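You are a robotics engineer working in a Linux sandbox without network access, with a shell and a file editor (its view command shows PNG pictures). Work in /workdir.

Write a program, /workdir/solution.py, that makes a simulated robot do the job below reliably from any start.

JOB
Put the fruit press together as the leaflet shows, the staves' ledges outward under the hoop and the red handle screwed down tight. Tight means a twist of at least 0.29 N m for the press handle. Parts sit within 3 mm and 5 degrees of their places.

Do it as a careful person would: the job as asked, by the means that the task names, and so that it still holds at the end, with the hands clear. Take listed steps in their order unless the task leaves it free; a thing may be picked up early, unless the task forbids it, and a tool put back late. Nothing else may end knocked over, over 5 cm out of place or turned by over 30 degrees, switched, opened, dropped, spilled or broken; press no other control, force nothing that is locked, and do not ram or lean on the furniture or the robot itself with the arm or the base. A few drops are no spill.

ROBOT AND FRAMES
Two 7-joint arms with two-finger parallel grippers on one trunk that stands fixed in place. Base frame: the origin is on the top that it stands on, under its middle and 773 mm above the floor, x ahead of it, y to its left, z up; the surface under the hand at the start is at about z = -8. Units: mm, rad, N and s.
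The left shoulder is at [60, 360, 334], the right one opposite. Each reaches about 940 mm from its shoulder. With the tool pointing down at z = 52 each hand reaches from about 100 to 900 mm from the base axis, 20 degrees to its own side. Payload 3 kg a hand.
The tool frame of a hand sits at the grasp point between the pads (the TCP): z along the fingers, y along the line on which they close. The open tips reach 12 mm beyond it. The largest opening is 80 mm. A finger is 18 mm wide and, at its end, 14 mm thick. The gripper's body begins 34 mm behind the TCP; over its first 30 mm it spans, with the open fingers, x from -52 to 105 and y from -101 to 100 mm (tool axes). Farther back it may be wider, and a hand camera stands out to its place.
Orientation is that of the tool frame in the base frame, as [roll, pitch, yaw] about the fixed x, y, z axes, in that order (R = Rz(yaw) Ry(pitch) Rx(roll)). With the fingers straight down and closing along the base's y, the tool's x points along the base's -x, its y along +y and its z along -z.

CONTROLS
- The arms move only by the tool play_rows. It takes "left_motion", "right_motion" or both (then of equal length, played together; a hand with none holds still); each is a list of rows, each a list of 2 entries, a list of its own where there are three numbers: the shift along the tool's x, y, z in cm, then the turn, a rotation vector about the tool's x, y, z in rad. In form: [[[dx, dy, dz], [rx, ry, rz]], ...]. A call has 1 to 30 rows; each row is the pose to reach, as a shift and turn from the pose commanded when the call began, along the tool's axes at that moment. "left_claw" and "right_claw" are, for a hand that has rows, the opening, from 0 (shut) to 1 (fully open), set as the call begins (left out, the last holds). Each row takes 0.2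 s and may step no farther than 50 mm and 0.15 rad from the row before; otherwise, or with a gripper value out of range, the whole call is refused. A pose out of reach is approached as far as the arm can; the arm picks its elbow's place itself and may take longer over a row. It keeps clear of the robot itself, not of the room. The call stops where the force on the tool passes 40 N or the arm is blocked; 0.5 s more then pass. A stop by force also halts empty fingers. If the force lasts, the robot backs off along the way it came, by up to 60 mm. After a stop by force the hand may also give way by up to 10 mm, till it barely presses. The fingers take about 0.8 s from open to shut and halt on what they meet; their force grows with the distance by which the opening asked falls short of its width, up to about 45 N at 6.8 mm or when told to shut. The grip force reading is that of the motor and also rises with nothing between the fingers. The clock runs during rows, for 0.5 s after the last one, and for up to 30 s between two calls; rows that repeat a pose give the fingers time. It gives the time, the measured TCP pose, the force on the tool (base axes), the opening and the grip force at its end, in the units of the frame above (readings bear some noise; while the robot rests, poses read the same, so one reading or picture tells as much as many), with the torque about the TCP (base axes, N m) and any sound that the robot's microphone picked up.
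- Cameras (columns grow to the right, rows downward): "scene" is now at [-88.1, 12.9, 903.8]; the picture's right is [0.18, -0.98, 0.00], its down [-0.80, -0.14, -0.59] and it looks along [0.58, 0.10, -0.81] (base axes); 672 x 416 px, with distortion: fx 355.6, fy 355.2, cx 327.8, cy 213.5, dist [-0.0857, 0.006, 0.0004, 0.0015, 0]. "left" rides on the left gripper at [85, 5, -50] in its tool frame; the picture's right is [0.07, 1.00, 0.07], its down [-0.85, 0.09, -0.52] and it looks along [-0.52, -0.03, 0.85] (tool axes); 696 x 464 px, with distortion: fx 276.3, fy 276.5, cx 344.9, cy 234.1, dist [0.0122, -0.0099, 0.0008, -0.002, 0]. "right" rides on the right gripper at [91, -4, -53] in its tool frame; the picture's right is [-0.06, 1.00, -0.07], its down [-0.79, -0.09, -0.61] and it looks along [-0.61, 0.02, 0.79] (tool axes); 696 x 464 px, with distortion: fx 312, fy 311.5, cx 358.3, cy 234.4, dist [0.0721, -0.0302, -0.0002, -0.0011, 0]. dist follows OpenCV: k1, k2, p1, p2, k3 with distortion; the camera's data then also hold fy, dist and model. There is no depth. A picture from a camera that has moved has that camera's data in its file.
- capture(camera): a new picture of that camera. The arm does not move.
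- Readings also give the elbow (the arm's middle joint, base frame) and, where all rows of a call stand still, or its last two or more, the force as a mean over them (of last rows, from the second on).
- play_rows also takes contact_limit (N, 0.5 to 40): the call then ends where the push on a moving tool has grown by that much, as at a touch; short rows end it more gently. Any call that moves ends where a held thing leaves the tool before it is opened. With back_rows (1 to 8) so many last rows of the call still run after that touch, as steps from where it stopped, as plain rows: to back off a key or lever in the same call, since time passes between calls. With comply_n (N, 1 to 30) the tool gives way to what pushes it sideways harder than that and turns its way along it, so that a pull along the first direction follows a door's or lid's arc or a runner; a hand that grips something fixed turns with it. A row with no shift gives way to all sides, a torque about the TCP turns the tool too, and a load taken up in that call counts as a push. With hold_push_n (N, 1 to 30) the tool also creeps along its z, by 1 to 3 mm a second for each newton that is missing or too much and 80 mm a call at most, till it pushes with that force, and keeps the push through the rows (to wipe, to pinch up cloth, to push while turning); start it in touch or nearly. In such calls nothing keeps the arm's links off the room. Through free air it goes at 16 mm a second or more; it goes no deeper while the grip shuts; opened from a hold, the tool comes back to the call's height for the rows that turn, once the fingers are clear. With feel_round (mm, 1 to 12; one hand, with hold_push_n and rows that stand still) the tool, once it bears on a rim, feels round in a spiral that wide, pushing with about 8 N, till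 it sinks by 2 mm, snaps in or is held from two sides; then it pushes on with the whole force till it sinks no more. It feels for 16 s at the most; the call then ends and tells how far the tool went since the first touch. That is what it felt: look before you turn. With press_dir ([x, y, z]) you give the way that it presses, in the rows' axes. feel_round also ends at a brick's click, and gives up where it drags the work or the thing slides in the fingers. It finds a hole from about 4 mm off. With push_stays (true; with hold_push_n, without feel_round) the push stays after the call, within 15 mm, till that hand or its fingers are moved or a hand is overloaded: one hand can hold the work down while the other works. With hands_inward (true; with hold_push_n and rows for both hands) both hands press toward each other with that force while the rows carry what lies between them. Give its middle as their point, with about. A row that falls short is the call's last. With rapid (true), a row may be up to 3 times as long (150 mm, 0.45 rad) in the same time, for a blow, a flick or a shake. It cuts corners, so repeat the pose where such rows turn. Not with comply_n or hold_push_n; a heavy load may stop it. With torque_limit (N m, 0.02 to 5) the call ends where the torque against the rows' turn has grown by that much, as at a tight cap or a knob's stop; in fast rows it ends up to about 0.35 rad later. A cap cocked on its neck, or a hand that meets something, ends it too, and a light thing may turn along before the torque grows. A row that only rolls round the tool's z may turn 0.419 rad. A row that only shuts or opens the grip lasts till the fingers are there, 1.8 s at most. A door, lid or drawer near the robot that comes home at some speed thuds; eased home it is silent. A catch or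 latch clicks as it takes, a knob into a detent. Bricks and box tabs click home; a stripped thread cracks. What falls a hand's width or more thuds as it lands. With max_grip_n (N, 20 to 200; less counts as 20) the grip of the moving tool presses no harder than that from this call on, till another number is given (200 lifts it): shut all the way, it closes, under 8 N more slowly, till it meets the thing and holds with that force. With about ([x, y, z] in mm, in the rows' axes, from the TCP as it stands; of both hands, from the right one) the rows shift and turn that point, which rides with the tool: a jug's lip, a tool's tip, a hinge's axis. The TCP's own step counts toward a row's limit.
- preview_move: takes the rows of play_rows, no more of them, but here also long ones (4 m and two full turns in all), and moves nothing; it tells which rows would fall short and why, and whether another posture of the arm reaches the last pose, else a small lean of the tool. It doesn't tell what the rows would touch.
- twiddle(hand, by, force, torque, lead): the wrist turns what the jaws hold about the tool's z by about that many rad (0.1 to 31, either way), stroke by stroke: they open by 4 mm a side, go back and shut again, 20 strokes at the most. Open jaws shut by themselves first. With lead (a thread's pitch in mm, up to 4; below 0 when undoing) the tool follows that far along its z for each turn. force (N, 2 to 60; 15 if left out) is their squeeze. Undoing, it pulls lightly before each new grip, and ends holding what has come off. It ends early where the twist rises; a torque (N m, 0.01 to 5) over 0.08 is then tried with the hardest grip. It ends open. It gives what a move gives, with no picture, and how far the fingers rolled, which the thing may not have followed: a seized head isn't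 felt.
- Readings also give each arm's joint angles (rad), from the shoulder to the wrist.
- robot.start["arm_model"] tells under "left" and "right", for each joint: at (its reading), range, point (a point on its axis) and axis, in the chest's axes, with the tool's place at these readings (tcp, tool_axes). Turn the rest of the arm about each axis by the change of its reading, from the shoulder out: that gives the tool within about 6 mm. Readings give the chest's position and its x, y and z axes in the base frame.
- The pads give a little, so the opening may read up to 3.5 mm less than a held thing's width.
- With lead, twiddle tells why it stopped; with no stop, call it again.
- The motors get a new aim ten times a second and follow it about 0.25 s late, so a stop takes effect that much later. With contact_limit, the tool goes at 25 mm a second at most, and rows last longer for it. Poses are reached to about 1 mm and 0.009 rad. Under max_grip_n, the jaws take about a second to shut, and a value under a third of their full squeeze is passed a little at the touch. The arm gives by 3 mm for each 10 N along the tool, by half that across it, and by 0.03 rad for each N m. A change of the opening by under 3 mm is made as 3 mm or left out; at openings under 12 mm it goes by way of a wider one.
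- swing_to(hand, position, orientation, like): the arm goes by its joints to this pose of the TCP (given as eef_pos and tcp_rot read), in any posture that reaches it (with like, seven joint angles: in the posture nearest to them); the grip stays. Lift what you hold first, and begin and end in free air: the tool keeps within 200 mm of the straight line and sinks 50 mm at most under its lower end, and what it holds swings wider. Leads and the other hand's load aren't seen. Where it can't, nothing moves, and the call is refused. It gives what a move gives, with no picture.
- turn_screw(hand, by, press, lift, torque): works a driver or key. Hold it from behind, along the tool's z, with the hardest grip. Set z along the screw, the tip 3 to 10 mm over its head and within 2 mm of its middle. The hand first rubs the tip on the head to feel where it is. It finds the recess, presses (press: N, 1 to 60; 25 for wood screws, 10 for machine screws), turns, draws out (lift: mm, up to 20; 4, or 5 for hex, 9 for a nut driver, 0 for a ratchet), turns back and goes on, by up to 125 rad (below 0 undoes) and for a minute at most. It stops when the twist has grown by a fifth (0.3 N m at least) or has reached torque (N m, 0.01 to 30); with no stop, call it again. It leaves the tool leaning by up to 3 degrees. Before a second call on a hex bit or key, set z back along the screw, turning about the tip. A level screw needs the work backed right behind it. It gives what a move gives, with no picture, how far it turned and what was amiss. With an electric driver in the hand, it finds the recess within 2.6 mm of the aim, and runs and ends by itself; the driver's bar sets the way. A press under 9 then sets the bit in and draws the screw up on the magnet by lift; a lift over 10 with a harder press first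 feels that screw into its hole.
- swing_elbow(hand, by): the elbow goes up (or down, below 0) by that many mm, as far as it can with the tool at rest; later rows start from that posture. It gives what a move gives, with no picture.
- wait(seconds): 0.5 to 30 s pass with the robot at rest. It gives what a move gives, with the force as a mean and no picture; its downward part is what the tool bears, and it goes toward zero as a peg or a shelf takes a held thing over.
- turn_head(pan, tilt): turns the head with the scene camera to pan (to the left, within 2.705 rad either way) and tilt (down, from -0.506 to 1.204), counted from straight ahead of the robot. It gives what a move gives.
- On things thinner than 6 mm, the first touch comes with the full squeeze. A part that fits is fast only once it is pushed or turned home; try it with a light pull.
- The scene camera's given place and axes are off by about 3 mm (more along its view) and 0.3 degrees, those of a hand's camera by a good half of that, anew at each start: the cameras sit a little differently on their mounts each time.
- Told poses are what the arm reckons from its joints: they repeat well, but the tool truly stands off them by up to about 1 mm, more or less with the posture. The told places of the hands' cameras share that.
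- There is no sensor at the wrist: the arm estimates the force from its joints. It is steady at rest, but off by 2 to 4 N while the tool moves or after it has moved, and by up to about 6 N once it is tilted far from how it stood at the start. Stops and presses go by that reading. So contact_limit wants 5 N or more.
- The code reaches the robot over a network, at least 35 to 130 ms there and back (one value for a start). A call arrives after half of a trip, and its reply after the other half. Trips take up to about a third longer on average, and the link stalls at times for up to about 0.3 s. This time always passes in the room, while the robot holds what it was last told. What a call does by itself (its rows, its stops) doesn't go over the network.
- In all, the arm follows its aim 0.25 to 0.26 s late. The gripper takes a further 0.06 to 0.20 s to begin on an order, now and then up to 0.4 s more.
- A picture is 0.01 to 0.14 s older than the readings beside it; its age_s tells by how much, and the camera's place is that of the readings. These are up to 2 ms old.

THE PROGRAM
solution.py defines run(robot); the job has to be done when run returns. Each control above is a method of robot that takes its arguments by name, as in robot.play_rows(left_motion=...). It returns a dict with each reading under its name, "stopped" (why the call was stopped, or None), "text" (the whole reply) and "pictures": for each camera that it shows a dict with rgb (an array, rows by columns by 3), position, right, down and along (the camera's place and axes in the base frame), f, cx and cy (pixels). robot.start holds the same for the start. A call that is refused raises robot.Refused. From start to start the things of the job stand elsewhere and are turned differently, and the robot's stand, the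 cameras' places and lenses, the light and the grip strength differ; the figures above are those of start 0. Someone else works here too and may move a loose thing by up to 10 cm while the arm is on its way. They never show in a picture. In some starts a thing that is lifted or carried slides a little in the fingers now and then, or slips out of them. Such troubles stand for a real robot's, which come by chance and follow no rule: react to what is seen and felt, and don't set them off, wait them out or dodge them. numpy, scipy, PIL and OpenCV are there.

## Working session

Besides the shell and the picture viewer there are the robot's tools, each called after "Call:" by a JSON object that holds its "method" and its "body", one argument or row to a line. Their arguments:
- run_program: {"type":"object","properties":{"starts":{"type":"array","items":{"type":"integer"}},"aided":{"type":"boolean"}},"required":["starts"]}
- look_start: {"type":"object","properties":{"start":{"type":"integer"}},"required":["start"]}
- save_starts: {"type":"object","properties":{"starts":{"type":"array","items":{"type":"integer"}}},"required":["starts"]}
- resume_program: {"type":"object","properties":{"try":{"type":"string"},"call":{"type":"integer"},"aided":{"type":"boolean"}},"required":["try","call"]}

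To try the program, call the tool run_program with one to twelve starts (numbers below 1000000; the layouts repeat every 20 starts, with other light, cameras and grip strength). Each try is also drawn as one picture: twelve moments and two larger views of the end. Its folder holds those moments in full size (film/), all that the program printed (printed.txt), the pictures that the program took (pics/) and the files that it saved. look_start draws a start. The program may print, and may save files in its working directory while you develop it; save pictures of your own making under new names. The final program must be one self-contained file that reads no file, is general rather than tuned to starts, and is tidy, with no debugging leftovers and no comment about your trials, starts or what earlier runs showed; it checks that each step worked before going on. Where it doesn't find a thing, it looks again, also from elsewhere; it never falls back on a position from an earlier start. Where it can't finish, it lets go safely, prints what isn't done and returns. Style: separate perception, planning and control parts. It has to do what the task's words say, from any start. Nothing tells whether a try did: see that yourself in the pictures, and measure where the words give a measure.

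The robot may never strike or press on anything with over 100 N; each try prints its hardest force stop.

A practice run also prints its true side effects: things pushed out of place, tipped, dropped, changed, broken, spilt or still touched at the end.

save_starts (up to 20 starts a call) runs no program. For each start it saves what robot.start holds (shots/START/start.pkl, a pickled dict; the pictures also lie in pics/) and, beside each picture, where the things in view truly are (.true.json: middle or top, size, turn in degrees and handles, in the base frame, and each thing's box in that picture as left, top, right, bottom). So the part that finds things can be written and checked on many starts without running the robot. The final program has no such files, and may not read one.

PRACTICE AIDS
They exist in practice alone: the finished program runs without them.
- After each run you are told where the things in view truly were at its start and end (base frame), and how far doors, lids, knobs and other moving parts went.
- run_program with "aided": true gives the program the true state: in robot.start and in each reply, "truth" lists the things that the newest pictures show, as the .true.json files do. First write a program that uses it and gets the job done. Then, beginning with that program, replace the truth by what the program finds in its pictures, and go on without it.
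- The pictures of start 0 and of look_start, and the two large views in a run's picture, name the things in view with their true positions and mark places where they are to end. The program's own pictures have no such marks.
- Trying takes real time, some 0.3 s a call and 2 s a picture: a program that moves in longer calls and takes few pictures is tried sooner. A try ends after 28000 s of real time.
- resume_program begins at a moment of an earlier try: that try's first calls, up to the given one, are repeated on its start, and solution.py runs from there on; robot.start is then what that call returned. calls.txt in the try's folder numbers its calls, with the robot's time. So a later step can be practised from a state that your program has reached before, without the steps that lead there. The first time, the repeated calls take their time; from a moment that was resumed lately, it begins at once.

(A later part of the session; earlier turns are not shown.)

```bash
cd /workdir; cat src/d_finding.py src/e_planning.py
```

```text
# ======================================================================================================
# Perception: finding the things of the job
# ======================================================================================================

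def best_first(things):
    return sorted(things, key=lambda thing: -thing.score)


def without_doubles(things, known=()):
    """The things, best first, but for those that fill much the same room as a better or a known one."""
    kept = []
    for thing in best_first(things):
        if all((other.distance(thing.cloud) < 2).mean() < 0.35 for other in [*known, *kept]):
            kept.append(thing)
    return kept


def find_pan(view, centre, scales):
    """The pan's rough pose in one picture, to within a whole number of slots, or None."""
    guesses = [Thing(PAN, Pose(centre[2] * Z, turn(k * np.pi / 20 * Z)), s) for k in range(4) for s in scales]
    found = PlanView(view, centre, 300).scan(guesses, 1)
    return found[0] if found and found[0].score > 0.2 else None


def best_turn(thing, angles, views, blockers=(), riders=()):
    """The turn about its own axis that shows a nearly round thing's spout, lugs or wings, and its riders
    (shapes with their seats on it)."""
    def score(turned):
        return sum(edge_score(part, views, blockers) for part in [turned, *(turned.rider(*r) for r in riders)])
    return max((thing.at(thing.pose @ Pose(R=turn(angle * Z))) for angle in angles), key=score)


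def calibrate(pan, views, scale_doubt):
    """The pan's pose and scale, and how the camera truly sits on the hand, from views from several sides."""
    def mount_error(x):
        return Pose(x[7:10], turn(x[10:]))

    def arrange(x):
        moved = nudged(pan, x, pan.pose)
        moved.scale += x[6]
        return moved, [view.remounted(mount_error(x)) for view in views]

    prior = [20, 20, 20, 0, 0, 0.2, scale_doubt, 4, 4, 6, 0.008, 0.008, 0.008]
    solution = solve_edges(arrange, prior, (), (8, 6, 4, 3, 2, 1.5, 1.5))
    fitted, corrected = arrange(solution)
    fitted = best_turn(fitted, np.arange(SLOTS) * 2 * np.pi / SLOTS, corrected)
    fitted.score = min(edge_score(fitted, [view]) for view in corrected)
    return fitted, mount_error(solution)


def ledge_darkness(stave, views, blockers=()):
    """How much darker than the wood the ledge is, from 0 to 1, in each view that it is turned to."""
    ledge = stave.world([[7.2, -2.5, 56], [7.2, 2.5, 56]])
    wood = stave.world([[0, 0, z] for z in (30, 44, 72, 78, 84)])
    blockers = [Thing(SLAT, stave.pose, stave.scale), *blockers]
    return [1 - view.colours(ledge)[:, 0].max() / (np.median(view.colours(wood)[:, 0]) + 1)
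            for view in views if view.shows(ledge, blockers).all()]


def with_ledge_found(stave, views, blockers=(), trust=0.0):
    """The stave turned the way round that puts its ledge on the dark spot; the given way starts with that
    trust. A ledge that cannot be seen lies underneath and props up its end."""
    def evidence(way):
        darkness = np.clip(ledge_darkness(way, views, blockers) or [0.15], 0, 0.55)
        return darkness.mean() + 0.05 * way.pose.z[2] + trust * (way is stave)
    flipped = [stave.at(stave.pose.turned(turn(np.pi * axis), stave.middle)) for axis in stave.pose.R.T]
    return max([stave, *flipped], key=evidence)


def find_standing_staves(views, pan, centre, blockers):
    """Upright staves on the mat whose ledges face the cameras: each dark spot is tried as a ledge."""
    foot = pan.pose.p[2] + MAT * pan.scale
    tried, found = [], []
    for view in views:
        plan = PlanView(view, centre, 290)
        red = plan.drawn(view.toned, foot + (LEDGE_TOP - 2) * pan.scale)[..., 0]
        disc = cv2.getStructuringElement(cv2.MORPH_ELLIPSE, (15, 15))
        dark = cv2.morphologyEx(cv2.GaussianBlur(red, (0, 0), 1.2), cv2.MORPH_BLACKHAT, disc) / 100
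        for cell in plan.peaks(cv2.GaussianBlur(dark, (0, 0), 2) * (cv2.erode(red, disc) > 0), 45, 8):
            spot = plan.grid[cell] + foot * Z
            if apart(spot, pan.pose.p) > 95 * pan.scale and all(apart(spot, other) > 3 for other in tried):
                tried.append(spot)
                guess = Thing(STAVE, Pose(spot - 7 * X), pan.scale)
                guess = search(guess, views, (5, 4, 2, 0, 0, 0.9), blockers, Pose(spot), 400)
                if guess.score > 0.25 and max(ledge_darkness(guess, views), default=0) > 0.45:
                    found.append(guess)
    staves = []
    for guess in best_first(found):
        if all(apart(guess.middle, stave.middle) > 12 for stave in staves):
            stave = refine(guess, views, (3, 3, 3, 0, 0, 0.2), [*blockers, *staves])
            if stave.score > 0.42:
                staves.append(stave)
    return staves


def straight_edges(views, centre, radius):
    """Straight edges in space, up to a stave's length, as frames with z along them and their lengths. The
    ends of each line in a picture are tried at all heights against the other pictures; best first."""
    heights = centre[2] + np.array(list(itertools.product(np.arange(0, 130, 2.5), repeat=2)))
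    found = []
    for view in views:
        for sight in view.lines():
            ends = view.pose.p + sight * ((heights - view.pose.p[2]) / sight[:, 2])[..., None]
            lengths = norm(ends[:, 1] - ends[:, 0])
            ends = ends[(lengths > 40) & (lengths < 95) & (apart(ends.mean(1), centre) < radius)]
            if len(ends) and sight[:, 2].max() < -0.3:
                spans = ends[:, 1:] - ends[:, :1]
                points = ends[:, :1] + spans * np.linspace(0.05, 0.95, 8)[:, None]
                scores = np.mean([other.support(points, unit(spans)).mean(1).clip(0) ** 2
                                  for other in views if other is not view], 0)
                best = np.argmax(scores)
                frame, length = Pose(ends[best].mean(0), swing(Z, spans[best, 0])), norm(spans[best, 0])
                beyond = frame(np.outer((-1, 1), 95 - length / 2 + np.arange(0, 24, 4))[..., None] * Z)
                runs_on = np.mean([other.support(beyond, frame.z).mean(1) for other in views], 0).max()
                if scores[best] > 0.15 and runs_on < 0.45:
                    found.append((scores[best] * length, frame, length))
    return [edge[1:] for edge in sorted(found, key=lambda edge: -edge[0])]


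def find_any_staves(views, pan, centre, radius, blockers):
    """Staves however they lie: a slat is rolled round and slid along each straight edge."""
    long_edge = Pose(pan.scale * np.array([4.4, 12.95, 45]))
    tried, found = [], []
    for frame, length in straight_edges(views, centre, radius):
        ends = frame(np.outer((-0.4, 0.4), length * Z))
        explained = any(thing.distance(ends).max() < 4 for thing in [*blockers, *found])
        repeated = any((np.abs(other.local(ends)) < (2, 2, 60)).all() for other in tried)
        if explained or repeated or len(tried) >= 70:
            continue
        tried.append(frame)
        spread = (0, 0, abs(STAVE.height * pan.scale - length) / 2 + 5, 0, 0, np.pi)
        poses = [frame @ Pose(R=turn(flip * X)) @ long_edge.inverse() for flip in (0, np.pi)]
        stave = best_first(search(Thing(STAVE, pose, pan.scale), views, spread, (), frame, 500) for pose in poses)[0]
        for _ in range(2):
            if stave.score > 0.28:
                stave = fit(stave, views, (3, 3, 10, 0.06, 0.06, 0.2), blockers, stave.centred, 500)
        if stave.score > 0.5 and stave.lowest > centre[2] - 3 and has_own_colour(stave, views):
            found.append(stave)
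    staves = []
    for stave in without_doubles(found, blockers):
        others = [*blockers, *staves]
        staves.append(refine(with_ledge_found(stave, views, others), views, (1, 1, 1, 0.03, 0.03, 0.1), others))
    return [stave for stave in staves if stave.score > 0.54]


def has_own_colour(thing, views):
    """Tells a stave from a stretch of a mat's rim, and the red handle from the yellow washer."""
    if thing.shape is STAVE:
        strips = [thing.world([[0, y, z] for z in (10, 25, 40, 70, 82)]) for y in (-9, 0, 9)]
        colours = np.array([np.median(view.colours(strip), 0) for view in views for strip in strips])
        return np.mean(colours[:, 0] > 1.1 * colours[:, 2]) > 0.7
    if thing.shape not in (HANDLE, WASHER):
        return True
    probes = thing.world(10 * level(np.arange(8) * np.pi / 4) + thing.shape.height * Z)
    colours = np.concatenate([view.colours(probes)[view.shows(probes)] for view in views])
    if not len(colours):
        return False
    red, green, blue = np.median(colours, 0)
    yellow = green - blue > 0.27 * (red - blue)
    return min(green, blue) < 0.75 * red and yellow == (thing.shape is WASHER)


def find_parts(shape, plans, pan, blockers, heights=(6,), tilt=0.0):
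    """The parts of this shape that lie at about these heights and this tilt, but not on the spindle."""
    views, table = [plan.view for plan in plans], pan.pose.p[2]
    turns = np.arange(24 if tilt else 12 if shape in (HOOP, HANDLE, HOLDER) else 1) * np.pi / 12
    count, wobble = (14, 0.0) if shape is HOLDER else (5 + len(heights), 0.3)
    lying = Thing(shape, Pose(R=turn(tilt * Y)), pan.scale)
    guesses = [lying.at(Pose((table + z - lying.lowest) * Z, turn(a * Z)) @ lying.pose) for a in turns for z in heights]
    tried, found = [], []
    for spot in best_first(spot for plan in plans for spot in plan.scan(guesses, count)):
        free = apart(spot.pose.p, pan.pose.p) > (12 if spot.lowest > table + 10 else 90)
        if free and len(tried) < count and all(norm(spot.pose.p - other) > 10 for other in tried):
            tried.append(spot.pose.p)
            part = fit(spot, views, (8, 8, 9, wobble, wobble, 0.2 * (len(turns) > 1)), blockers)
            if part.score > 0.3 and shape in (HOOP, HANDLE):
                part = best_turn(part, np.arange(48) * np.pi / 48, views, blockers)
                part = refine(part, views, (2, 2, 2, 0.05, 0.05, 0.1), blockers)
            if part.score > 0.42 and part.lowest > table - 6 and has_own_colour(part, views):
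                found.append(part)
    return without_doubles(found)


def fit_held(thing, views, tool, blockers=()):
    """Where a held thing is. It can slide along the pads and swivel between them."""
    held = fit(thing, views, (2, 1.5, 2, 0.03, 0.06, 0.06), blockers, tool, 400)
    slid = fit(thing, views, (8, 2, 10, 0.05, 0.35, 0.1), blockers, tool, 2500)
    return slid if slid.score > held.score + 0.04 else held


def fit_offered(stave, views, giver):
    """Where a stave is that the giver's fingers took as it lay; it may also have rolled between them."""
    stave = fit(stave, views, (4, 4, 8, 0.15, 0.15, 0.6), [giver], stave.centred, 4000)
    return fit_held(with_ledge_found(stave, views, [giver], 0.2), views, giver.pose, [giver])


def fit_seated(goal, views, blockers):
    """Where a part is that was put on the press. It may have caught on its way down."""
    tilt = 0.14 if goal.shape in (HOOP, PLATE) else 0.06
    turning = 1.6 if goal.shape is HANDLE else 0.15 * (goal.shape in (STAVE, HOOP))
    home = fit(goal, views, (1, 1, 2, 0.03, 0.03, turning), blockers, tries=500)
    high = fit(goal.at(goal.pose.shifted(7 * Z)), views, (1.5, 1.5, 7, tilt, tilt, turning), blockers, tries=1500)
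    return high if high.score > home.score + 0.03 else home


# ======================================================================================================
# Planning
# ======================================================================================================

FINGERTIP = 12.0  # beyond the tool's origin
MAX_LEAN = 0.72
STAVE_LEAN = 0.16  # the hand leans outward so that its connector passes the spindle
HOVER = 28.0  # the hand takes a last look from this far back
HAND_CORNERS = [(x, side * y, z) for x, y, z in ((-24, 101, -34), (24, 101, -34), (-52, 18, -42), (108, 30, -42))
                for side in (-1, 1)]
PUT_ON_PRESS, PASS_OVER, LAY_DOWN = range(3)  # what a grasp is good for


def assembly_order():
    """The leaflet's steps: each part's shape and its seat in the pan's frame."""
    heights = FLOOR + np.cumsum([0] + [shape.height for shape in (DRAIN, PLATE, BLOCK, BLOCK, WASHER)])
    stack = [(shape, Pose(z * Z)) for shape, z in zip((DRAIN, PLATE, BLOCK, BLOCK, WASHER, HANDLE), heights)]
    staves = [(STAVE, slot_frame(index)) for index in range(3, 3 + SLOTS)]
    hoop = (HOOP, Pose((FLOOR + LEDGE_TOP) * Z, turn(np.pi / 2 * Z)))
    return [stack[0], *staves, hoop, *stack[1:]]


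def is_home(part, goal):
    return part.score > 0.4 and norm(part.middle - goal.middle) < 2.5 and part.tilt < 0.075


def tool_axes(facing, lean=0.0):
    """Fingers down, the camera on the side with this heading, the hand leaning toward that side."""
    return turn(facing * Z) @ turn(lean * Y) @ np.diag([1.0, -1.0, -1.0])


def facing_of(axes):
    return heading(swing(axes[:, 2], -Z) @ axes[:, 0])


def lean_of(axes):
    return angle_between(axes[:, 2], -Z)


@dataclasses.dataclass
class Grasp:
    pose: Pose
    width: float  # of the thing between the pads
    opening: float  # on the way in
    slack: float  # how far short of the pose the fingers still hold
    purpose: int = PUT_ON_PRESS
    cost: float = 0.0

    def backed(self, distance):
        return self.pose.shifted(-distance * self.pose.z)


def top_grasps(thing):
    """The ways to hold a thing from which it can be put on the press."""
    shape, scale = thing.shape, thing.scale
    if shape is STAVE:
        depth = 11.0
        holds, width = [(0 * X, tool_axes(0, STAVE_LEAN))], 26 * scale
    elif shape is HOOP:
        depth = shape.height * scale - 2
        holds, width = [(74 * scale * level(a), tool_axes(a)) for a in (0.0, np.pi)], 12 * scale
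    else:
        _, radius, bottom, top = shape.tubes[-1]
        depth = min((top - bottom) * scale - 1.5, 17)
        facings = (0.0, np.pi) if shape is HANDLE else np.arange(24) * np.pi / 12
        holds, width = [(0 * X, tool_axes(a)) for a in facings], 2 * radius * scale
    height = shape.height * scale - depth + FINGERTIP
    return [Grasp(thing.pose @ Pose(at + height * Z, axes), width, width + spare, min(depth - 2.8, 4.0))
            for at, axes in holds for spare in (16, 9)]


def side_grasps(thing, floor):
    """Other ways to lift a thing that has fallen or stands awkwardly. They all call for a second grasp."""
    if abs(thing.pose.z[2]) < 0.94:
        facings = heading(thing.pose.z) + np.array([0, np.pi])
    else:
        facings = heading(thing.pose.x) + np.arange(4) * np.pi / 2
    places = np.linspace(0, thing.shape.height, int(thing.shape.height / 10) + 3)[1:-1]
    for facing, lean, along in itertools.product(facings, np.linspace(-0.66, 0.66, 7), places):
        axes = tool_axes(facing, lean)
        pose = Pose(thing.world(along * Z) - 3 * axes[:, 2], axes)
        pose.p[2] = max(pose.p[2], floor + 1 + FINGERTIP * np.cos(lean) + 9 * abs(np.sin(lean)))
        points = pose.local(thing.cloud)
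        between = points[(np.abs(points[:, 0]) < 10) & (points[:, 2] < FINGERTIP + 2)]
        if not len(between) or np.ptp(between[:, 1]) > 60:
            continue
        pose = pose.shifted((between[:, 1].min() + between[:, 1].max()) / 2 * pose.y)
        width, slack = np.ptp(between[:, 1]), np.clip(FINGERTIP - between[:, 2].min() - 4, 1, 8)
        if thing.shape is not STAVE:
            purpose, cost = LAY_DOWN, 16 + 4 * (pose.z @ thing.pose.z)
        elif 15 < along < 45 and pose.x @ thing.pose.z < -0.75 and pose.z @ thing.pose.z > -0.2:
            purpose, cost = PASS_OVER, 12 + abs(along - 41) / 15  # the top sticks out, away from the camera
        else:
            purpose, cost = LAY_DOWN, 17 + abs(along - 41) / 15
        for spare in (16, 8):
            yield Grasp(pose, width, width + spare, slack, purpose, cost + 2 * abs(lean))


def clearance(tool, opening, points):
    """The least distance between the open hand and the points."""
    return hand_shape(opening).distance(tool.local(points[apart(points, tool.p) < 230])).min(initial=50)


def best_grasp(thing, obstacles, table, easy_facing, failed):
    """The grasp that is clear of other things, easy on the wrist and unlike the tool poses that failed.
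    Its cost is infinite if the hand cannot get at the thing."""
    floor = table + MAT * thing.scale * (thing.lowest > table + 5)
    others = np.concatenate([obstacle.cloud for obstacle in obstacles])

    def priced(grasp):
        pose = grasp.pose
        points = others if grasp.purpose == PUT_ON_PRESS else np.concatenate([others, thing.cloud])
        room = clearance(pose, grasp.opening, points)
        possible = (lean_of(pose.R) < MAX_LEAN and pose(HAND_CORNERS)[:, 2].min() > floor + 8 and room > -5
                    and clearance(grasp.backed(HOVER), grasp.opening, points) > 1)
        tried = sum(norm(pose.p - other.p) < 12 and abs(pose.y @ other.y) > 0.85 for other in failed)
        awkward = abs(wrap(facing_of(pose.R) - easy_facing)) * (1 if grasp.purpose == PUT_ON_PRESS else 0.2)
        grasp.cost += 0.15 * max(0, 7 - room) ** 2 + awkward + 8 * abs(pose.y[2]) + 4 * tried
        grasp.cost += 0.1 * (grasp.width - grasp.opening) if possible else np.inf
        return grasp

    grasps = [priced(grasp) for grasp in top_grasps(thing)]
    if min(grasp.cost for grasp in grasps) > 11:
        grasps += [priced(grasp) for grasp in side_grasps(thing, floor)]
    return min(grasps, key=lambda grasp: grasp.cost)


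def carried_to(tool, held, seat):
    """The tool pose that brings the held thing to the seat; round things keep their turn."""
    if held.shape in (STAVE, HOOP):
        return seat @ held.pose.inverse() @ tool
    return tool.turned(swing(held.pose.z, seat.z), held.pose.p).shifted(seat.p - held.pose.p)


def way_round(start, goal, post, keep):
    """Level waypoints from start to goal that stay so far from an upright post."""
    a, b = (start - post) * (1, 1, 0), (goal - post) * (1, 1, 0)
    nearest = a + (b - a) * np.clip(-(a @ (b - a)) / (norm(b - a) ** 2 + 1e-9), 0, 1)
    if norm(nearest) > min(keep, norm(a), norm(b)) - 5:
        return []
    sweep = wrap(heading(b) - heading(a))
    first, last = (np.arccos(min(1.0, keep / norm(end))) for end in (a, b))
    return list(post + keep * level(heading(a) + np.sign(sweep) * np.linspace(first, abs(sweep) - last, 5)))


def resting_place(tool, held, places, facings, table, obstacles, avoided):
    """The tool pose that sets the held thing down where there is most room between the places: as upright,
    or a fallen stave as level, as the hand's lean allows."""
    lying = held.shape is STAVE and held.tilt > 0.6
    righting = rotvec(swing(held.pose.z, level(heading(held.pose.z)) if lying else Z))
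    turns = [turn(share * righting) for share in np.linspace(1, 0, 21)]
    righted = min(turns, key=lambda rotation: max(lean_of(rotation @ tool.R), MAX_LEAN))
    points = np.concatenate([obstacle.cloud for obstacle in obstacles])
    options = []
    for facing, pair in itertools.product(facings, itertools.combinations_with_replacement(places, 2)):
        spot = np.mean(pair, 0)
        placed = held.at(held.pose.turned(turn((facing - facing_of(righted @ tool.R)) * Z) @ righted, held.middle))
        placed.pose = placed.pose.shifted((*(spot - placed.middle)[:2], table + MAT - placed.lowest))
        pose = placed.pose @ held.pose.inverse() @ tool
        room = min(clearance(pose, 50, points), placed.distance(points).min(), 20)
        worry = 12 * sum(apart(spot, other) < 30 for other in avoided) + apart(spot, np.mean(places, 0)) / 30
        options.append((room - worry, pose))
    return max(options, key=lambda option: option[0])[1]


def pressing_poses(goal):
    """The tool poses and the opening at which the fingertips rest on a part that is home."""
    if goal.shape is HOOP:
        return [goal.pose @ Pose((59 * goal.scale + 9) * level(a) + (13 * goal.scale + FINGERTIP) * Z, tool_axes(a))
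                for a in (np.pi, 0.0)], 0
    if goal.shape is STAVE:
        return [Pose(goal.top + FINGERTIP * Z, goal.pose.R @ tool_axes(0, STAVE_LEAN))], 0
    return [Pose(goal.top + FINGERTIP * Z, tool_axes(0))], 16
```

```bash
cd /workdir; cat src/f_control.py src/z_dev.py
```

```text
# ======================================================================================================
# Control
# ======================================================================================================

class Trouble(Exception):
    """A step did not work out as planned."""


class Slip(Trouble):
    """The held thing has left the fingers."""


class OutOfReach(Trouble):
    """The hand fell short of a pose without meeting anything."""


def steps_between(a, b, stride, twist=0.14):
    """Evenly spaced poses after a and up to b."""
    rotation = rotvec(a.R.T @ b.R)
    count = int(max(1, np.ceil(norm(b.p - a.p) / stride - 1e-6), np.ceil(norm(rotation) / twist - 1e-6)))
    return [Pose(a.p + (b.p - a.p) * t, a.R @ turn(rotation * t)) for t in np.arange(1, count + 1) / count]


class Arm:
    """One arm with its gripper and camera."""

    def __init__(self, robot, name):
        self.robot, self.name = robot, name
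        self.side = 1 if name == "left" else -1
        self.shoulder = np.array([60.0, 360.0 * self.side, 334.0])
        self._read(robot.start)
        self.aim = self.pose  # the pose last commanded, from which rows are counted
        self.load, self.load_width = None, 0.0  # the held thing, in the tool frame
        self.wary = False  # whether it feels its way down
        self.mount_error = Pose()
        self.mount = self.pose.inverse() @ View(robot.start["pictures"][name]).pose

    def _read(self, reply):
        def value(key):
            return np.array(reply[f"{self.name}_{key}"], float)
        self.pose = Pose(value("eef_pos"), Rotation.from_euler("xyz", value("tcp_rot")).as_matrix())
        self.twist, self.joints, self.width = value("torque")[2], value("joint angles"), float(value("width"))

    def _play(self, poses, opening=None, **options):
        rows = [self.aim.inverse() @ pose for pose in poses]
        options[f"{self.name}_motion"] = [[(row.p / 10).tolist(), rotvec(row.R).tolist()] for row in rows]
        if opening is not None:
            options[f"{self.name}_claw"] = float(np.clip(opening / 80, 0, 1))
        reply = self.robot.play_rows(**options)
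        self._read(reply)
        self.aim = self.pose if reply["stopped"] or "out of reach" in reply["text"] else poses[-1]
        if self.load and self.width < min(0.6 * self.load_width, 5):
            self.load = None
            raise Slip("it slipped out of the fingers")
        return reply["stopped"]

    # ---- moving

    def is_at(self, pose, distance, angle):
        return norm(self.pose.p - pose.p) < distance and norm(rotvec(self.pose.R.T @ pose.R)) < angle

    def _follow(self, poses, opening=None):
        """Moves through free air along closely spaced poses."""
        while poses:
            poses = steps_between(self.aim, poses[0], 45) + poses[1:]
            part, poses = poses[:20], poses[20:]
            stopped = self._play(part, opening)
            if stopped:
                self._play([self.aim] * 2)  # fingers that have lost their load are shut by then
                raise Trouble(f"the {self.name} arm was stopped: {stopped}")
            if not self.is_at(part[-1], 25, 0.25):
                self.aim = self.pose
                raise OutOfReach(f"the {self.name} arm does not reach that far")

    def move(self, goal, stride=25.0):
        """A straight move through free air."""
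        for _ in range(3):
            self._follow(steps_between(self.aim, goal, stride) + [goal])
            if self.is_at(goal, 1.6, 0.02):
                return
            self.aim = self.pose
        raise OutOfReach(f"the {self.name} hand does not get to its goal")

    def touch(self, goal, force=6.0, stride=3.0):
        """A slow straight move that ends where it meets something. Tells how far it fell short."""
        stride = max(stride, norm(goal.p - self.aim.p) / 28)
        self._play(steps_between(self.aim, goal, stride) + [goal], contact_limit=force)
        return norm(self.pose.p - goal.p)

    def push(self, goal):
        """A short move against something, to which the arm gives like a spring."""
        self._play(steps_between(self.aim, goal, 2) + [goal])

    def rise(self, height):
        if self.pose.p[2] < height - 2:
            self._follow(steps_between(self.aim, self.aim.shifted((height - self.aim.p[2]) * Z), 20))

    def _easiest_facing(self, place):
        """The facing at which the wrist is in the middle of its range."""
        return heading(place - self.shoulder) + self.side * 0.75 * np.pi

    def travel(self, goal, height, via=(), opening=None):
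        """Up to a safe height, across and down to the goal, turning the way that the wrist allows."""
        start = self.aim
        guess = heading(start.p - self.shoulder) + self.side * (np.pi + self.joints[6])
        first = guess + wrap(facing_of(start.R) - guess)
        last = self._easiest_facing(goal.p) + wrap(facing_of(goal.R) - self._easiest_facing(goal.p))
        leans = [rotvec(tool_axes(a).T @ pose.R) for a, pose in ((first, start), (last, goal))]
        corners = np.array([start.p, *via, goal.p])
        corners[:, 2] = np.maximum(corners[:, 2], height + 100 * max(0, norm(leans).max() - 0.3))
        gone = np.r_[0, np.cumsum(norm(np.diff(corners, axis=0)) + 1e-6)]
        count = int(max(gone[-1] / 40, (abs(last - first) + norm(leans[1] - leans[0])) / 0.138)) + 1
        poses = steps_between(start, Pose(corners[0], start.R), 25)
        for t in np.arange(count + 1) / count:
            axes = tool_axes(first + (last - first) * t) @ turn(leans[0] + (leans[1] - leans[0]) * t)
            poses.append(Pose([np.interp(t * gone[-1], gone, column) for column in corners.T], axes))
        self._follow(poses + poses[-1:], opening)
        if self.wary and goal.p[2] < height - 20 and self.touch(goal, 9, 10) > 8:
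            raise Trouble("something is in the hand's way")
        self.move(goal)

    def park(self):
        home = Pose((470, 500 * self.side, 330), tool_axes(self.side * np.pi / 2))
        if not self.is_at(home, 20, 0.2):
            self.travel(home, 290)
            self.straighten(290)

    def straighten(self, height):
        """Brings the elbow back up after it has swung aside, with the hand at least at that height."""
        if abs(self.joints[2]) > 0.7 or abs(self.joints[4]) > 0.9:
            self.rise(height)
            azimuth, easiest = -self.side * heading(self.pose.p - self.shoulder), self._easiest_facing(self.pose.p)
            wrist = self.side * wrap(facing_of(self.pose.R) - easiest) - np.pi / 4
            with contextlib.suppress(self.robot.Refused):
                self._read(self.robot.swing_to(
                    hand=self.name, position=self.pose.p.tolist(), like=[azimuth, -0.2, 0, 2.4, 0, 0.9, wrist],
                    orientation=Rotation.from_matrix(self.pose.R).as_euler("xyz").tolist()))
                self.aim = self.pose

    def roll(self, angle, stride=0.4, **options):
        """Turns about the tool's axis, clockwise from above. Tells how far it got."""
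        start = self.aim
        self._play(steps_between(start, start @ Pose(R=turn(angle * Z)), 10, stride), **options)
        return rotvec(start.R.T @ self.aim.R)[2]

    def feel_for_hole(self, radius):
        self._play([self.aim] * 5, hold_push_n=8, feel_round=radius)
        self.aim = self.pose

    # ---- holding

    @property
    def held(self):
        return self.load.at(self.pose @ self.load.pose)

    @held.setter
    def held(self, thing):
        self.load = thing.at(self.pose.inverse() @ thing.pose)

    def grip(self, thing, grasp):
        """Feels its way to the grasp and shuts the fingers on the thing."""
        self.move(grasp.backed(21))
        if self.touch(grasp.pose, 7, 4) > grasp.slack:
            raise Trouble("the fingers met something on their way in")
        self.shut()
        least = grasp.width - 4.5 if grasp.purpose == PUT_ON_PRESS else 5
        if not least < self.width < grasp.width + 2.5:
            raise Trouble(f"the fingers shut to {self.width:.0f} mm, not to {grasp.width:.0f} mm")
        self.held, self.load_width = thing, self.width

    def shut(self):
        self._play([self.aim], 0)

    def open(self, opening):
        self.load = None
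        self._play([self.aim], opening)

    # ---- looking

    def look(self):
        picture = self.robot.capture(camera=self.name)["pictures"][self.name]
        return View(picture, Thing(finger_shape(self.width), self.pose), self.mount_error)

    def look_at(self, target, facing, slant, distance, height):
        """Looks at the target from that side, slant and distance, or from as near to there as the arm gets."""
        sight = self.mount.R @ (0, -0.12, 1)
        axes = tool_axes(facing, slant - np.arctan2(-sight[0], sight[2]))
        place = target + distance * (np.sin(slant) * level(facing) + np.cos(slant) * Z) - axes @ self.mount.p
        wrist = (place - 200 * axes[:, 2] - self.shoulder) * (1, 1, 0)
        place += unit(wrist) * np.clip(norm(wrist), 300, 720) - wrist
        with contextlib.suppress(OutOfReach):
            self.travel(Pose(place, axes), height, opening=None if self.load else 80)
        return self.look()




# ---------------------------------------------------------------- development wrapper
import pickle, sys, traceback, time as _time
np.set_printoptions(precision=2, suppress=True, linewidth=200)
_LOG = {'calls': [], 'fits': [], 'views': {}}
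_TXT = []
def _say(*a):
    _TXT.append('[%d] ' % len(_LOG['calls']) + ' '.join(str(x) for x in a))
_print = print
def print(*a):
    _say('PRINT', *a); _print('[%d]' % len(_LOG['calls']), *a)
def _strip(o):
    o = dict(o); o['pictures'] = {k: {a: b for a, b in p.items() if a != 'rgb'} for k, p in o.get('pictures', {}).items()}; return o
class _Proxy:
    def __init__(s, r): s._r = r; s.start = r.start; s.Refused = r.Refused; _LOG['start'] = _strip(r.start)
    def __getattr__(s, name):
        def call(**kw):
            try: o = getattr(s._r, name)(**kw)
            except s.Refused as e:
                _LOG['calls'].append((name, kw, {'refused': str(e)})); _say('REFUSED', name, e); raise
            _LOG['calls'].append((name, kw, _strip(o)))
            if name == 'capture':
                cv2.imwrite('c%04d.png' % len(_LOG['calls']), o['pictures'][kw['camera']]['rgb'][:, :, ::-1]); _say('capture', kw['camera'])
            else:
                h = kw.get('hand') or ('left' if 'left_motion' in kw else 'right')
                _say('  ', name[:5], h[0], len(kw.get(h + '_motion', [])), {k[-9:]: round(v, 2) for k, v in kw.items() if isinstance(v, (int, float))}, 't=%.0f' % o['clock'], o[h + '_eef_pos'], o[h + '_tcp_rot'], 'F', o[h + '_contact_force'], 'Tz', o[h + '_torque'][2], 'w', o[h + '_width'], o[h + '_finger_force'], 'q', np.round(o[h + '_joint angles'], 1).tolist(), (o['stopped'] or '')[:110])
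            return o
        return call
_look = Arm.look
def _look2(s):
    v = _look(s); v.n = len(_LOG['calls']); _LOG['views'][v.n] = (s.name, s.pose.p, s.pose.R, s.width, s.mount_error.p, s.mount_error.R); return v
Arm.look = _look2
def _t(t): return (t.shape.name, t.pose.p, t.pose.R, t.scale, float(t.score))
_refine = refine
def refine(thing, views, prior, blockers=(), *a, **k):
    r = _refine(thing, views, prior, blockers, *a, **k); f = sys._getframe(1)
    if f.f_code.co_name == 'fit': f = f.f_back
    _LOG['fits'].append((len(_LOG['calls']), f.f_code.co_name, [v.n for v in views], _t(thing), _t(r), [_t(b) for b in blockers]))
    if not f.f_code.co_name.startswith('find') or r.score > .4:
        _say('fit', f.f_code.co_name, r.shape.name, '%.2f' % r.score, r.pose.p, 'moved', r.pose.p - thing.pose.p, 'tilt %.1f yaw %.1f' % (np.degrees(r.tilt), np.degrees(heading(r.pose.x))))
    return r
_calibrate = calibrate
def calibrate(*a):
    p, m = _calibrate(*a); _say('CAL', p.pose.p, '%.4f %.2f %.1f' % (p.scale, p.score, np.degrees(heading(p.pose.x))), m.p, rotvec(m.R) * 1000); return p, m
_step = Job.step
def _step2(s, shape, seat):
    _say('STEP', len(s.done), shape.name); _LOG['job'] = len(s.done); return _step(s, shape, seat)
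Job.step = _step2
_stroke = Job.stroke
def _stroke2(s, idle):
    n = len(_LOG['calls']); r = _stroke(s, idle)
    if r:
        C = _LOG['calls']; _print('twist', [round(C[k-1][2]['left_torque'][2] - C[k][2]['left_torque'][2], 2) for k in range(n, len(C)) if C[k][1].get('left_claw') == 1])
    return r
Job.stroke = _stroke2
_grip = Arm.grip
def _grip2(s, thing, g):
    _say('GRIP', s.name, thing.shape.name, 'purpose', g.purpose, 'cost %.1f w %.1f open %.1f slack %.1f' % (g.cost, g.width, g.opening, g.slack), 'at', thing.local(g.pose.p), 'lean %.2f' % lean_of(g.pose.R)); return _grip(s, thing, g)
Arm.grip = _grip2
_run = run
def run(robot):
    t0 = _time.time()
    try: _run(_Proxy(robot))
    except Exception: _say(traceback.format_exc()); _print(traceback.format_exc()[-600:])
    finally:
        pickle.dump(_LOG, open('log.pkl', 'wb')); open('log.txt', 'w').write('\n'.join(_TXT) + '\n')
        _print('last step', _LOG.get('job'), 'calls', len(_LOG['calls']), 'real %.0f' % (_time.time() - t0))
```

```bash
cd /workdir; head -c 29000 src/g_job.py
```

```text
# ======================================================================================================
# The job
# ======================================================================================================

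TIGHT = 0.29  # N m
ATTEMPTS = 12  # at one part


class PanMoved(Trouble):
    """The pan is not where it was last seen."""


class Bench:
    """The two arms, of which one works at a time, and what their cameras have found on the table."""

    def __init__(self, robot):
        self.left, self.right = Arm(robot, "left"), Arm(robot, "right")
        self.arm = self.left
        self.pan = None
        self.table_heights = {}  # as each arm reckons it
        self.done, self.to_do = [], assembly_order()
        self.loose = {}  # the things that lie about, and the views in which they were found
        self.places = []  # where parts were laid out
        self.mishaps = []  # where parts fell or were laid down again
        self.missed = []  # things that were not there at a closer look

    @property
    def idle_arm(self):
        return self.left if self.arm is self.right else self.right

    @property
    def press(self):
        return [self.pan, *(self.pan.rider(*step) for step in self.done)]

    @property
    def safe_height(self):
        return self.pan.top[2] + 45 if self.pan else 230

    def obstacles(self, but=None):
        return self.press + [thing for thing in self.loose if thing is not but]

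    def wanted(self, shape):
        return sum(other is shape for other, _ in self.to_do)

    def arm_for(self, shape, place=Z):
        """The arm on the side where such parts are laid out, unless the place is well over on the other."""
        own, other = (self.right, self.left) if shape is STAVE else (self.left, self.right)
        return own if place[1] * own.side > -170 else other

    def use(self, arm):
        """Makes this the working arm, with the other one out of the way and its camera calibrated."""
        self.arm = arm
        self.idle_arm.park()
        if arm not in self.table_heights:
            self.measure_pan()
        self.pan = self.pan.at(Pose((*self.pan.pose.p[:2], self.table_heights[arm]), self.pan.pose.R))

    def look_at(self, target, facing, slant, distance):
        """The facing counts from straight ahead toward the working arm's own side."""
        height = self.safe_height + (60 if self.arm.load else 0)
        return self.arm.look_at(target, self.arm.side * facing, slant, distance, height)

    # ---- the pan

    def pan_sightings(self):
        """Looks for the pan from one place after another; yields each rough find with its view."""
        first = self.pan.pose.p if self.pan else np.array([520.0, 0.0, -5.0])
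        for shift in ((0, 0, 0), (0, 0, 0), (40, 160, 0), (40, -160, 0), (160, 0, 0)):
            view = self.look_at(first + shift, 1.57, 0.3, 420)
            pan = find_pan(view, first + shift, [self.pan.scale] if self.pan else np.arange(0.88, 1.08, 0.035))
            if pan:
                yield pan, view
        raise Trouble("the pan is not to be seen")

    def measure_pan(self):
        for pan, view in self.pan_sightings():
            views = [view] + [self.look_at(pan.world(RING_TOP * Z), *where) for where in
                              ((3.0, 0.5, 250), (1.57, 0.75, 250), (0.1, 0.45, 215), (0.1, 0.1, 400))]
            pan, mount_error = calibrate(pan, views, 0.003 if self.pan else 0.1)
            if pan.score > 0.45:
                self.pan, self.arm.mount_error, self.table_heights[self.arm] = pan, mount_error, pan.pose.p[2]
                return

    def find_pan_again(self):
        for pan, view in self.pan_sightings():
            views = [view, self.look_at(pan.pose.p, 0.1, 0.45, 400)]
            self.pan = fit(pan, views, (5, 5, 0, 0, 0, 0.1))
            self.find_turn_of_pan(views, np.pi)
            with contextlib.suppress(PanMoved):
                self.track_pan(views)
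                return

    def find_turn_of_pan(self, views, doubt):
        staves = [step for step in self.done if step[0] is STAVE]
        for angles in (np.arange(-doubt, doubt, 0.035), np.arange(-0.03, 0.03, 0.006)):
            self.pan = best_turn(self.pan, angles, views, riders=staves)

    def track_pan(self, views, held=()):
        """Brings the pan's pose up to date. Its turn shows only as long as a slot is empty."""
        spread = (5, 5, 0, 0, 0, 0.08 if self.wanted(STAVE) else 0)
        pan = fit(self.pan, views, spread, [*self.press[1:], *held], tries=400)
        if pan.score < 0.42:
            raise PanMoved("the pan is not where it was")
        self.pan = pan

    # ---- the loose parts

    def note(self, found, views):
        for thing in without_doubles(found, self.loose):
            if sum(other.shape is thing.shape and norm(other.middle - thing.middle) < 10 for other in self.missed) < 3:
                self.loose[thing] = views

    def survey(self, shape, centre):
        """Finds the parts that are laid out round the centre, either the staves or all the others."""
        self.use(self.arm_for(shape, centre))
        if shape is STAVE:
            views = [self.look_at(centre + (-30, 0, 50), facing, 0.72, 350) for facing in (0.45, -0.1)]
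            found = find_standing_staves(views, self.pan, centre, self.press)
        else:
            views = [self.look_at(centre + (x, 40, 0), 0.5, slant, 380) for x, slant in ((-40, 0.1), (80, 0.3))]
            plans = [PlanView(view, centre, 380) for view in views]
            found = [part for kind in (DRAIN, HOOP, PLATE, BLOCK, WASHER, HANDLE) if self.wanted(kind)
                     for part in find_parts(kind, plans, self.pan, self.press)[:self.wanted(kind)]]
        self.places += [part.middle for part in found
                        if part.score > 0.55 and all(apart(part.middle, place) > 20 for place in self.places)]
        self.note(found, views)

    def look_round(self, shape, centre):
        """Looks at a place from four sides and finds the parts of this shape there, however they lie."""
        self.use(self.arm_for(shape, centre))
        self.arm.straighten(self.safe_height + 60)
        centre, radius = np.r_[centre[:2], self.pan.pose.p[2]], 190
        views = [self.look_at(centre, facing, 0.45, 340) for facing in (4.2, 2.9, 1.5, 0.1)]
        for thing in [thing for thing in self.loose if apart(thing.middle, centre) < radius]:
            if refine(thing, views, (1, 1, 1, 0.02, 0.02, 0.05), self.obstacles(thing)).score < 0.42:
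                del self.loose[thing]
        plans = [PlanView(view, centre, radius + 50) for view in views]
        if shape is STAVE:
            self.note(find_any_staves(views, self.pan, centre, radius, self.obstacles()), views)
            self.note(find_parts(HOLDER, plans[1::2], self.pan, self.press, [MAT]), views)
        else:
            found = find_parts(shape, plans, self.pan, self.press, range(6, 110 if len(self.done) > 1 else 40, 14))
            if max([part.score for part in found], default=0) < 0.55 and shape not in (HOOP, PLATE):
                found += find_parts(shape, plans, self.pan, self.press, tilt=2.0 if shape is DRAIN else np.pi / 2)
            self.note(best_first(found)[:self.wanted(shape)], views)

    def find(self, shape):
        """The loose parts of this shape. It looks, in more and more places, as long as none is known."""
        side = self.arm_for(shape).side
        own = [self.pan.pose.p + (x, side * y, 0) for x, y in ((0, 300), (140, 300), (-90, 330), (0, 460), (70, 130))]
        others = [self.pan.pose.p + (x, -side * y, 0) for x, y in ((0, 20), (30, 260))]
        looks = [(self.survey, own[0]), *((self.look_round, spot) for spot in self.mishaps[:-4:-1]),
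                 *((self.survey, spot) for spot in own[1:]), *((self.look_round, spot) for spot in own + others)]
        while not any(thing.shape is shape for thing in self.loose):
            if not looks:
                return []
            look, spot = looks.pop(0)
            look(shape, spot)
        return [thing for thing in self.loose if thing.shape is shape]

    def look_closely(self, thing):
        """The thing's exact pose, seen from just over it. From here on it does not count as lying about."""
        view, earlier = self.arm.look(), self.loose.pop(thing)
        tilt = 0.15 if thing.shape is not STAVE else 0.04 * (thing.tilt > 1e-3)
        spread = (5, 5, 2, tilt, tilt, 0.15 * (thing.shape in (STAVE, HOOP, HANDLE) or thing.tilt > 0.5))
        near = fit(thing, [view], spread, self.obstacles(), Pose(thing.middle))
        if near.score < 0.4:
            self.missed.append(thing)
            raise Trouble("it is not where it was")
        if norm(near.top - thing.top) < 3 or thing.tilt > 0.5:
            near = refine(near, [view, *earlier], spread, self.obstacles(), Pose(near.middle), (3, 2, 1.5))
        return near


class Job(Bench):
    """Builds the press step by step."""

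    def __init__(self, robot):
        super().__init__(robot)
        self.setbacks = (Trouble, robot.Refused)
        self.failed_grasps = []
        self.brought = False  # whether the step's part has been over its seat

    # ---- taking a part

    def plan_grasp(self, thing):
        easy = 0.6 * self.arm_for(thing.shape, thing.middle).side
        return best_grasp(thing, self.obstacles(thing), self.pan.pose.p[2], easy, self.failed_grasps)

    def take(self, things):
        """Gets one of the things into a hand, and tells whether it is held so that it can go on the press.
        Those in the pan come first, then the far ones, which hide the others from the camera."""
        def rank(option):
            thing, grasp = option
            in_pan = apart(thing.cloud, self.pan.pose.p).min() < 70
            return grasp.cost - thing.middle[0] / 25 + 10 * grasp.purpose - 50 * in_pan

        thing, grasp = min(((thing, self.plan_grasp(thing)) for thing in things), key=rank)
        if grasp.cost == np.inf:
            del self.loose[thing]
            self.missed.append(thing)
            raise Trouble("the hand cannot get at it")
        self.use(self.arm_for(thing.shape, thing.middle))
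        self.arm.straighten(self.safe_height + 60)
        self.failed_grasps.append(grasp.pose)
        self.arm.travel(grasp.backed(HOVER), self.safe_height, opening=grasp.opening)
        near = self.look_closely(thing)
        grasp.pose = near.pose @ thing.pose.inverse() @ grasp.pose
        self.arm.grip(near, grasp)
        self.failed_grasps.pop()
        if grasp.purpose == PASS_OVER:
            self.pass_over()
        elif grasp.purpose == LAY_DOWN:
            self.look_round(thing.shape, self.lay_down())
        return grasp.purpose != LAY_DOWN

    def pass_over(self):
        """Holds a stave up so that the other hand can look at it and take it by its top."""
        giver, taker = self.arm, self.idle_arm
        height = self.safe_height + 100
        giver.travel(Pose((600, 120 * giver.side, height), tool_axes(1.9 * giver.side, 0.95)), self.safe_height)
        try:
            taker.travel(giver.pose @ Pose((-85, 0, 55), [Z, -Y, X]), height, opening=80)
            views = [giver.look(), taker.look()]
            giver.held = stave = fit_offered(giver.held, views, views[0].fingers)
            if stave.score < 0.35 or giver.pose.local(stave.top)[0] > -33:
                raise Trouble("its top does not stick out of the fingers")
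            grasp = top_grasps(stave)[0]
            taker.travel(grasp.backed(90), height, opening=grasp.opening)
            taker.grip(stave, grasp)
            self.arm = taker
        finally:
            empty = self.idle_arm
            empty.open(50)
            empty.move(empty.aim.shifted(-90 * empty.aim.z))
            self.use(self.arm)

    def lay_down(self):
        """Sets the held part down on a free spot of the mat, and tells where."""
        arm, table = self.arm, self.pan.pose.p[2]
        places = [place for place in self.places if (place - self.pan.pose.p)[1] * arm.side > 0] or [arm.pose.p]
        if arm is self.right and not any(thing.shape is HOLDER for thing in self.loose):
            centre = np.r_[np.mean(places, 0)[:2], table]
            view = self.look_at(centre, 0.5, 0.3, 420)
            self.note(find_parts(HOLDER, [PlanView(view, centre, 250)], self.pan, [arm.held], [MAT]), [view])
        facings = arm.side * np.array([np.pi / 2, 0.1])
        rest = resting_place(arm.pose, arm.held, places, facings, table, self.obstacles(), self.mishaps)
        arm.wary = True
        arm.travel(rest.shifted(25 * Z), self.safe_height + 50)
        arm.touch(rest.shifted(-(MAT + 1) * Z), 5, 2)
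        self.mishaps.append(arm.held.middle)
        arm.open(arm.width + 24)
        arm.move(arm.aim.shifted(-HOVER * arm.aim.z))
        return self.mishaps[-1]

    # ---- putting it in place

    def check_hold(self):
        """Looks at the held part and the pan together."""
        self.brought = True
        view = self.arm.look()
        held = fit_held(self.arm.held, [view], self.arm.pose)
        if held.score < 0.25:
            raise Trouble("it is not seen between the fingers")
        self.arm.held = held
        self.track_pan([view], [held])

    def over_seat(self, seat, z):
        """The tool pose that holds the part over its seat with its underside at z."""
        goal = self.pan.rider(self.arm.load.shape, seat).pose
        return carried_to(self.arm.pose, self.arm.held, goal.shifted((z - goal.p[2]) * Z))

    def set_stave(self, seat):
        arm, ring = self.arm, self.pan.world(RING_TOP * Z)[2]
        high = self.over_seat(seat, ring + 88)
        arm.travel(high, max(high.p[2], arm.pose.p[2]), way_round(arm.pose.p, high.p, self.pan.pose.p, 75))
        self.check_hold()
        for nudge in (0, 0, 0.5, -0.5, 0.25, -0.25, 0.9, -0.9, 0, 1.3, -1.3, 0.6, -0.6):
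            arm.move(self.over_seat(seat, ring + 5), 20)
            self.check_hold()
            aim = seat @ Pose(nudge * X)
            arm.move(self.over_seat(aim, ring + 2.5))
            arm.touch(self.over_seat(aim, ring - 4.5), 6, 1.5)
            if arm.held.pose.p[2] < ring - 1.7:
                arm.open(arm.width + 10)
                arm.move(arm.aim.shifted(15 * Z))
                return
            arm.rise(arm.pose.p[2] + 4)
        raise Trouble("it does not go into its slot")

    def set_hoop(self, seat):
        arm, tops = self.arm, self.pan.world((FLOOR + STAVE.height) * Z)[2]
        if arm.load.pose.x[0] * self.pan.rider(HOOP, seat).pose.x[1] * arm.side < 0:
            arm.held = arm.held.at(arm.held.pose @ Pose(R=turn(np.pi * Z)))  # the held lug goes to the arm's side
        high = self.over_seat(seat, self.pan.top[2] + 30)
        arm.travel(high, high.p[2])
        self.check_hold()
        for nudge in (0 * X, 0 * X, X, -X, Y, -Y):
            arm.move(self.over_seat(seat, tops + 8), 15)
            self.check_hold()
            aim = seat @ Pose(1.2 * nudge)
            arm.move(self.over_seat(aim, tops + 3))
            if arm.touch(self.over_seat(aim, tops - 5), 6, 2) < 2.5:
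                arm.touch(self.over_seat(seat, self.pan.world(seat.p)[2] - 2), 25, 2)
                arm.open(arm.width + 14)
                self.press_home(HOOP, seat)
                return
        raise Trouble("it does not go over the staves")

    def thread(self, seat):
        """Lowers the held part onto the spindle as far as it or the hand can go."""
        arm, tip = self.arm, self.pan.top[2]
        high = self.over_seat(seat, tip + 22)
        high = high.turned(turn(wrap(0.6 * arm.side - facing_of(high.R)) * Z), self.pan.pose.p)
        arm.travel(high, high.p[2])
        for attempt in range(4):
            self.check_hold()
            above = self.over_seat(seat, tip + 3)
            arm.move(above)
            depth = min(tip + 2.5 - self.pan.world(seat.p)[2], above.p[2] - (tip - 30))
            down = above.shifted(-depth * Z)
            if depth - arm.touch(down, 6, 4) < 9 and attempt:
                arm.feel_for_hole(4)
                arm.touch(arm.aim.shifted((down.p[2] - arm.aim.p[2]) * Z), 6, 4)
            if above.p[2] - arm.pose.p[2] >= 9:
                return
            arm.move(above.shifted(15 * Z))
        raise Trouble("it does not go onto the spindle")

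    def stack(self, seat):
        self.thread(seat)
        self.arm.open(self.arm.width + 14)
        self.arm.rise(self.pan.top[2] + 25)

    def press_home(self, shape, seat):
        """Pushes a part down to its seat with the fingertips, as far as the palm stays over the spindle."""
        poses, opening = pressing_poses(self.pan.rider(shape, seat))
        for index, pose in enumerate(poses):
            if shape is HOOP:
                self.use(self.left if pose.x[1] > 0 else self.right)
            self.arm.travel(pose.shifted((self.safe_height - pose.p[2]) * Z), self.safe_height, opening=opening)
            self.track_pan([self.arm.look()], [self.pan.rider(shape, seat)])
            pose = pressing_poses(self.pan.rider(shape, seat))[0][index]
            lowest = max(pose.p[2] - 5, self.pan.top[2] - 30 if opening else -np.inf)
            self.arm.move(pose.shifted(30 * Z))
            self.arm.touch(pose.shifted((lowest - pose.p[2]) * Z), 18, 2)
            self.arm.rise(self.pan.top[2] + 15)

    # ---- checking it

    def inspect(self, shape, seat, views=()):
        """The part at its seat, as these views or else two new ones show it."""
        if not views:
            goal = self.pan.rider(shape, seat)
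            facing = self.arm.side * heading(goal.pose.x) if shape is STAVE else 0.9
            views = [self.look_at(goal.top, facing + aside, 0.5, 220) for aside in (0.6, -0.6)]
        self.track_pan(views, [self.pan.rider(shape, seat)])
        return fit_seated(self.pan.rider(shape, seat), views, self.press)

    def is_placed(self, shape, seat, views=()):
        """Whether the part is on its seat. If it has caught on the way down, it is pressed home."""
        for attempt in range(4):
            part = self.inspect(shape, seat, () if attempt else views)
            if is_home(part, self.pan.rider(shape, seat)) or (shape is HANDLE and part.score > 0.4):
                break
            if attempt and part.score < 0.36:
                return False
            if attempt in (1, 2) and shape is not HANDLE:
                self.press_home(shape, seat)
        return True

    def flaws(self):
        """The parts that a last look from three sides does not find in their places."""
        views = [self.look_at(self.pan.middle, facing, 0.55, 260) for facing in (4.1, 2.1, 0.1)]
        self.track_pan(views)
        self.find_turn_of_pan(views, 0.3)
        self.track_pan(views)
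        press = self.press
        return [goal.shape.name for goal in press[2:]
                if not is_home(fit_seated(goal, views, [other for other in press if other is not goal]), goal)]

    # ---- screwing the handle down

    def screw_down(self, seat):
        """Turns the handle by half turns, gripping its hub between the wings, till it is tight."""
        self.use(self.left)
        arm, handle = self.arm, self.inspect(HANDLE, seat)
        end = 0.4 + wrap(2 * (heading(handle.pose.x) - 0.4)) / 2
        top, lowest = (z + FINGERTIP + 6 for z in (handle.pose.p[2], self.pan.world(seat.p)[2]))
        arm.straighten(self.safe_height + 60)
        arm.travel(Pose((*self.pan.pose.p[:2], top + 25), tool_axes(end)), self.safe_height, opening=80)
        idle = []
        for stroke in range(24):
            arm.move(Pose((*self.pan.pose.p[:2], max(lowest, top - stroke * THREAD_PITCH / 2)), tool_axes(end)), 6)
            arm.roll(1e-3 - np.pi)
            idle.append(arm.twist)
            if self.stroke(idle):
                arm.rise(self.safe_height)
                return
            self.track_pan([arm.look()], [self.pan.rider(HANDLE, seat)])
        raise Trouble("it does not get tight")

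    def stroke(self, idle):
        """Half a turn of the handle; tells whether it got tight. The twist reading drifts with the arm's
        motion, so what counts is its drop as the fingers let go, and that twice. Idle readings are collected."""
        arm, left, goal, proofs = self.arm, np.pi, 0.65, 0
        arm.shut()
        arm.push(arm.aim.shifted(-4 * Z))
        snug = False
        while left > 0.02:
            wish = min(left, 0.06 if snug else np.pi / 4)
            got = arm.roll(wish, 0.03) if snug else arm.roll(wish, 0.14, torque_limit=0.45)
            left -= max(got, 0.02)
            twist = arm.twist - np.median(idle)
            snug = snug or got < wish - 0.01 or twist > 0.38
            if not snug:
                idle.append(arm.twist)
            elif twist < goal:
                goal = max(0.45, goal - 0.007)
            else:
                loaded = arm.twist
                arm.open(80)
                proofs += loaded - arm.twist > 1.45 * TIGHT
                if proofs == 2:
                    return True
                arm.shut()
                left = max(left, 0.06)
        arm.open(80)
        return False

    # ---- the whole

    def attempt(self, shape, seat):
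        """One go at a step, from wherever the last one left off. Tells whether the step is done."""
        placed = self.brought and not self.arm.load and self.is_placed(shape, seat)
        if not placed:
            self.brought = False
            if not self.pan:
                self.use(self.arm_for(shape))
            if not self.arm.load:
                things = self.find(shape)
                if not things:
                    raise LookupError(f"the {shape.name} is not to be found")
                if not self.take(things):
                    return False
            {STAVE: self.set_stave, HOOP: self.set_hoop}.get(shape, self.stack)(seat)
            placed = self.is_placed(shape, seat, [self.arm.look()])
        if placed and shape is HANDLE:
            self.screw_down(seat)
        return placed

    def recover(self, shape, trouble):
        arm = self.arm
        if isinstance(trouble, Slip):
            self.mishaps.append(arm.pose.p)
            self.left.wary = self.right.wary = True
        if not arm.load:
            arm.open(arm.width + 6)
            arm.rise(self.safe_height)
        if isinstance(trouble, PanMoved):
            self.find_pan_again()
        elif isinstance(trouble, Slip):
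            self.look_round(shape, self.mishaps[-1])
        elif arm.load:
            self.look_round(shape, self.lay_down())

    def step(self, shape, seat):
        self.brought, trouble = False, None
        for _ in range(ATTEMPTS):
            try:
                if trouble:
                    self.recover(shape, trouble)
                trouble = None
                if self.attempt(shape, seat):
                    return
            except self.setbacks as setback:
                trouble = setback
                print(f"{shape.name}: {trouble}")
        raise Trouble(f"the {shape.name} failed {ATTEMPTS} times")

    def build(self):
        while self.to_do:
            self.step(*self.to_do[0])
            self.done.append(self.to_do.pop(0))

    def withdraw(self):
        """Sets down what is still held and takes the hands clear."""
        with contextlib.suppress(*self.setbacks):
            if self.arm.load:
                self.lay_down()
        for arm in (self.arm, self.idle_arm):
            with contextlib.suppress(*self.setbacks):
                if not arm.load:
                    arm.open(arm.width + 10)
                arm.park()


def run(robot):
    job = Job(robot)
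    try:
        job.build()
        flaws = job.flaws()
        print("Not seen in place at the end: " + ", ".join(flaws) if flaws else "The press is together and tight.")
    except (*job.setbacks, LookupError) as trouble:
        print(f"Stopped: {trouble}. Not done:", ", ".join(shape.name for shape, _ in job.to_do) or "the last check")
    job.withdraw()
```

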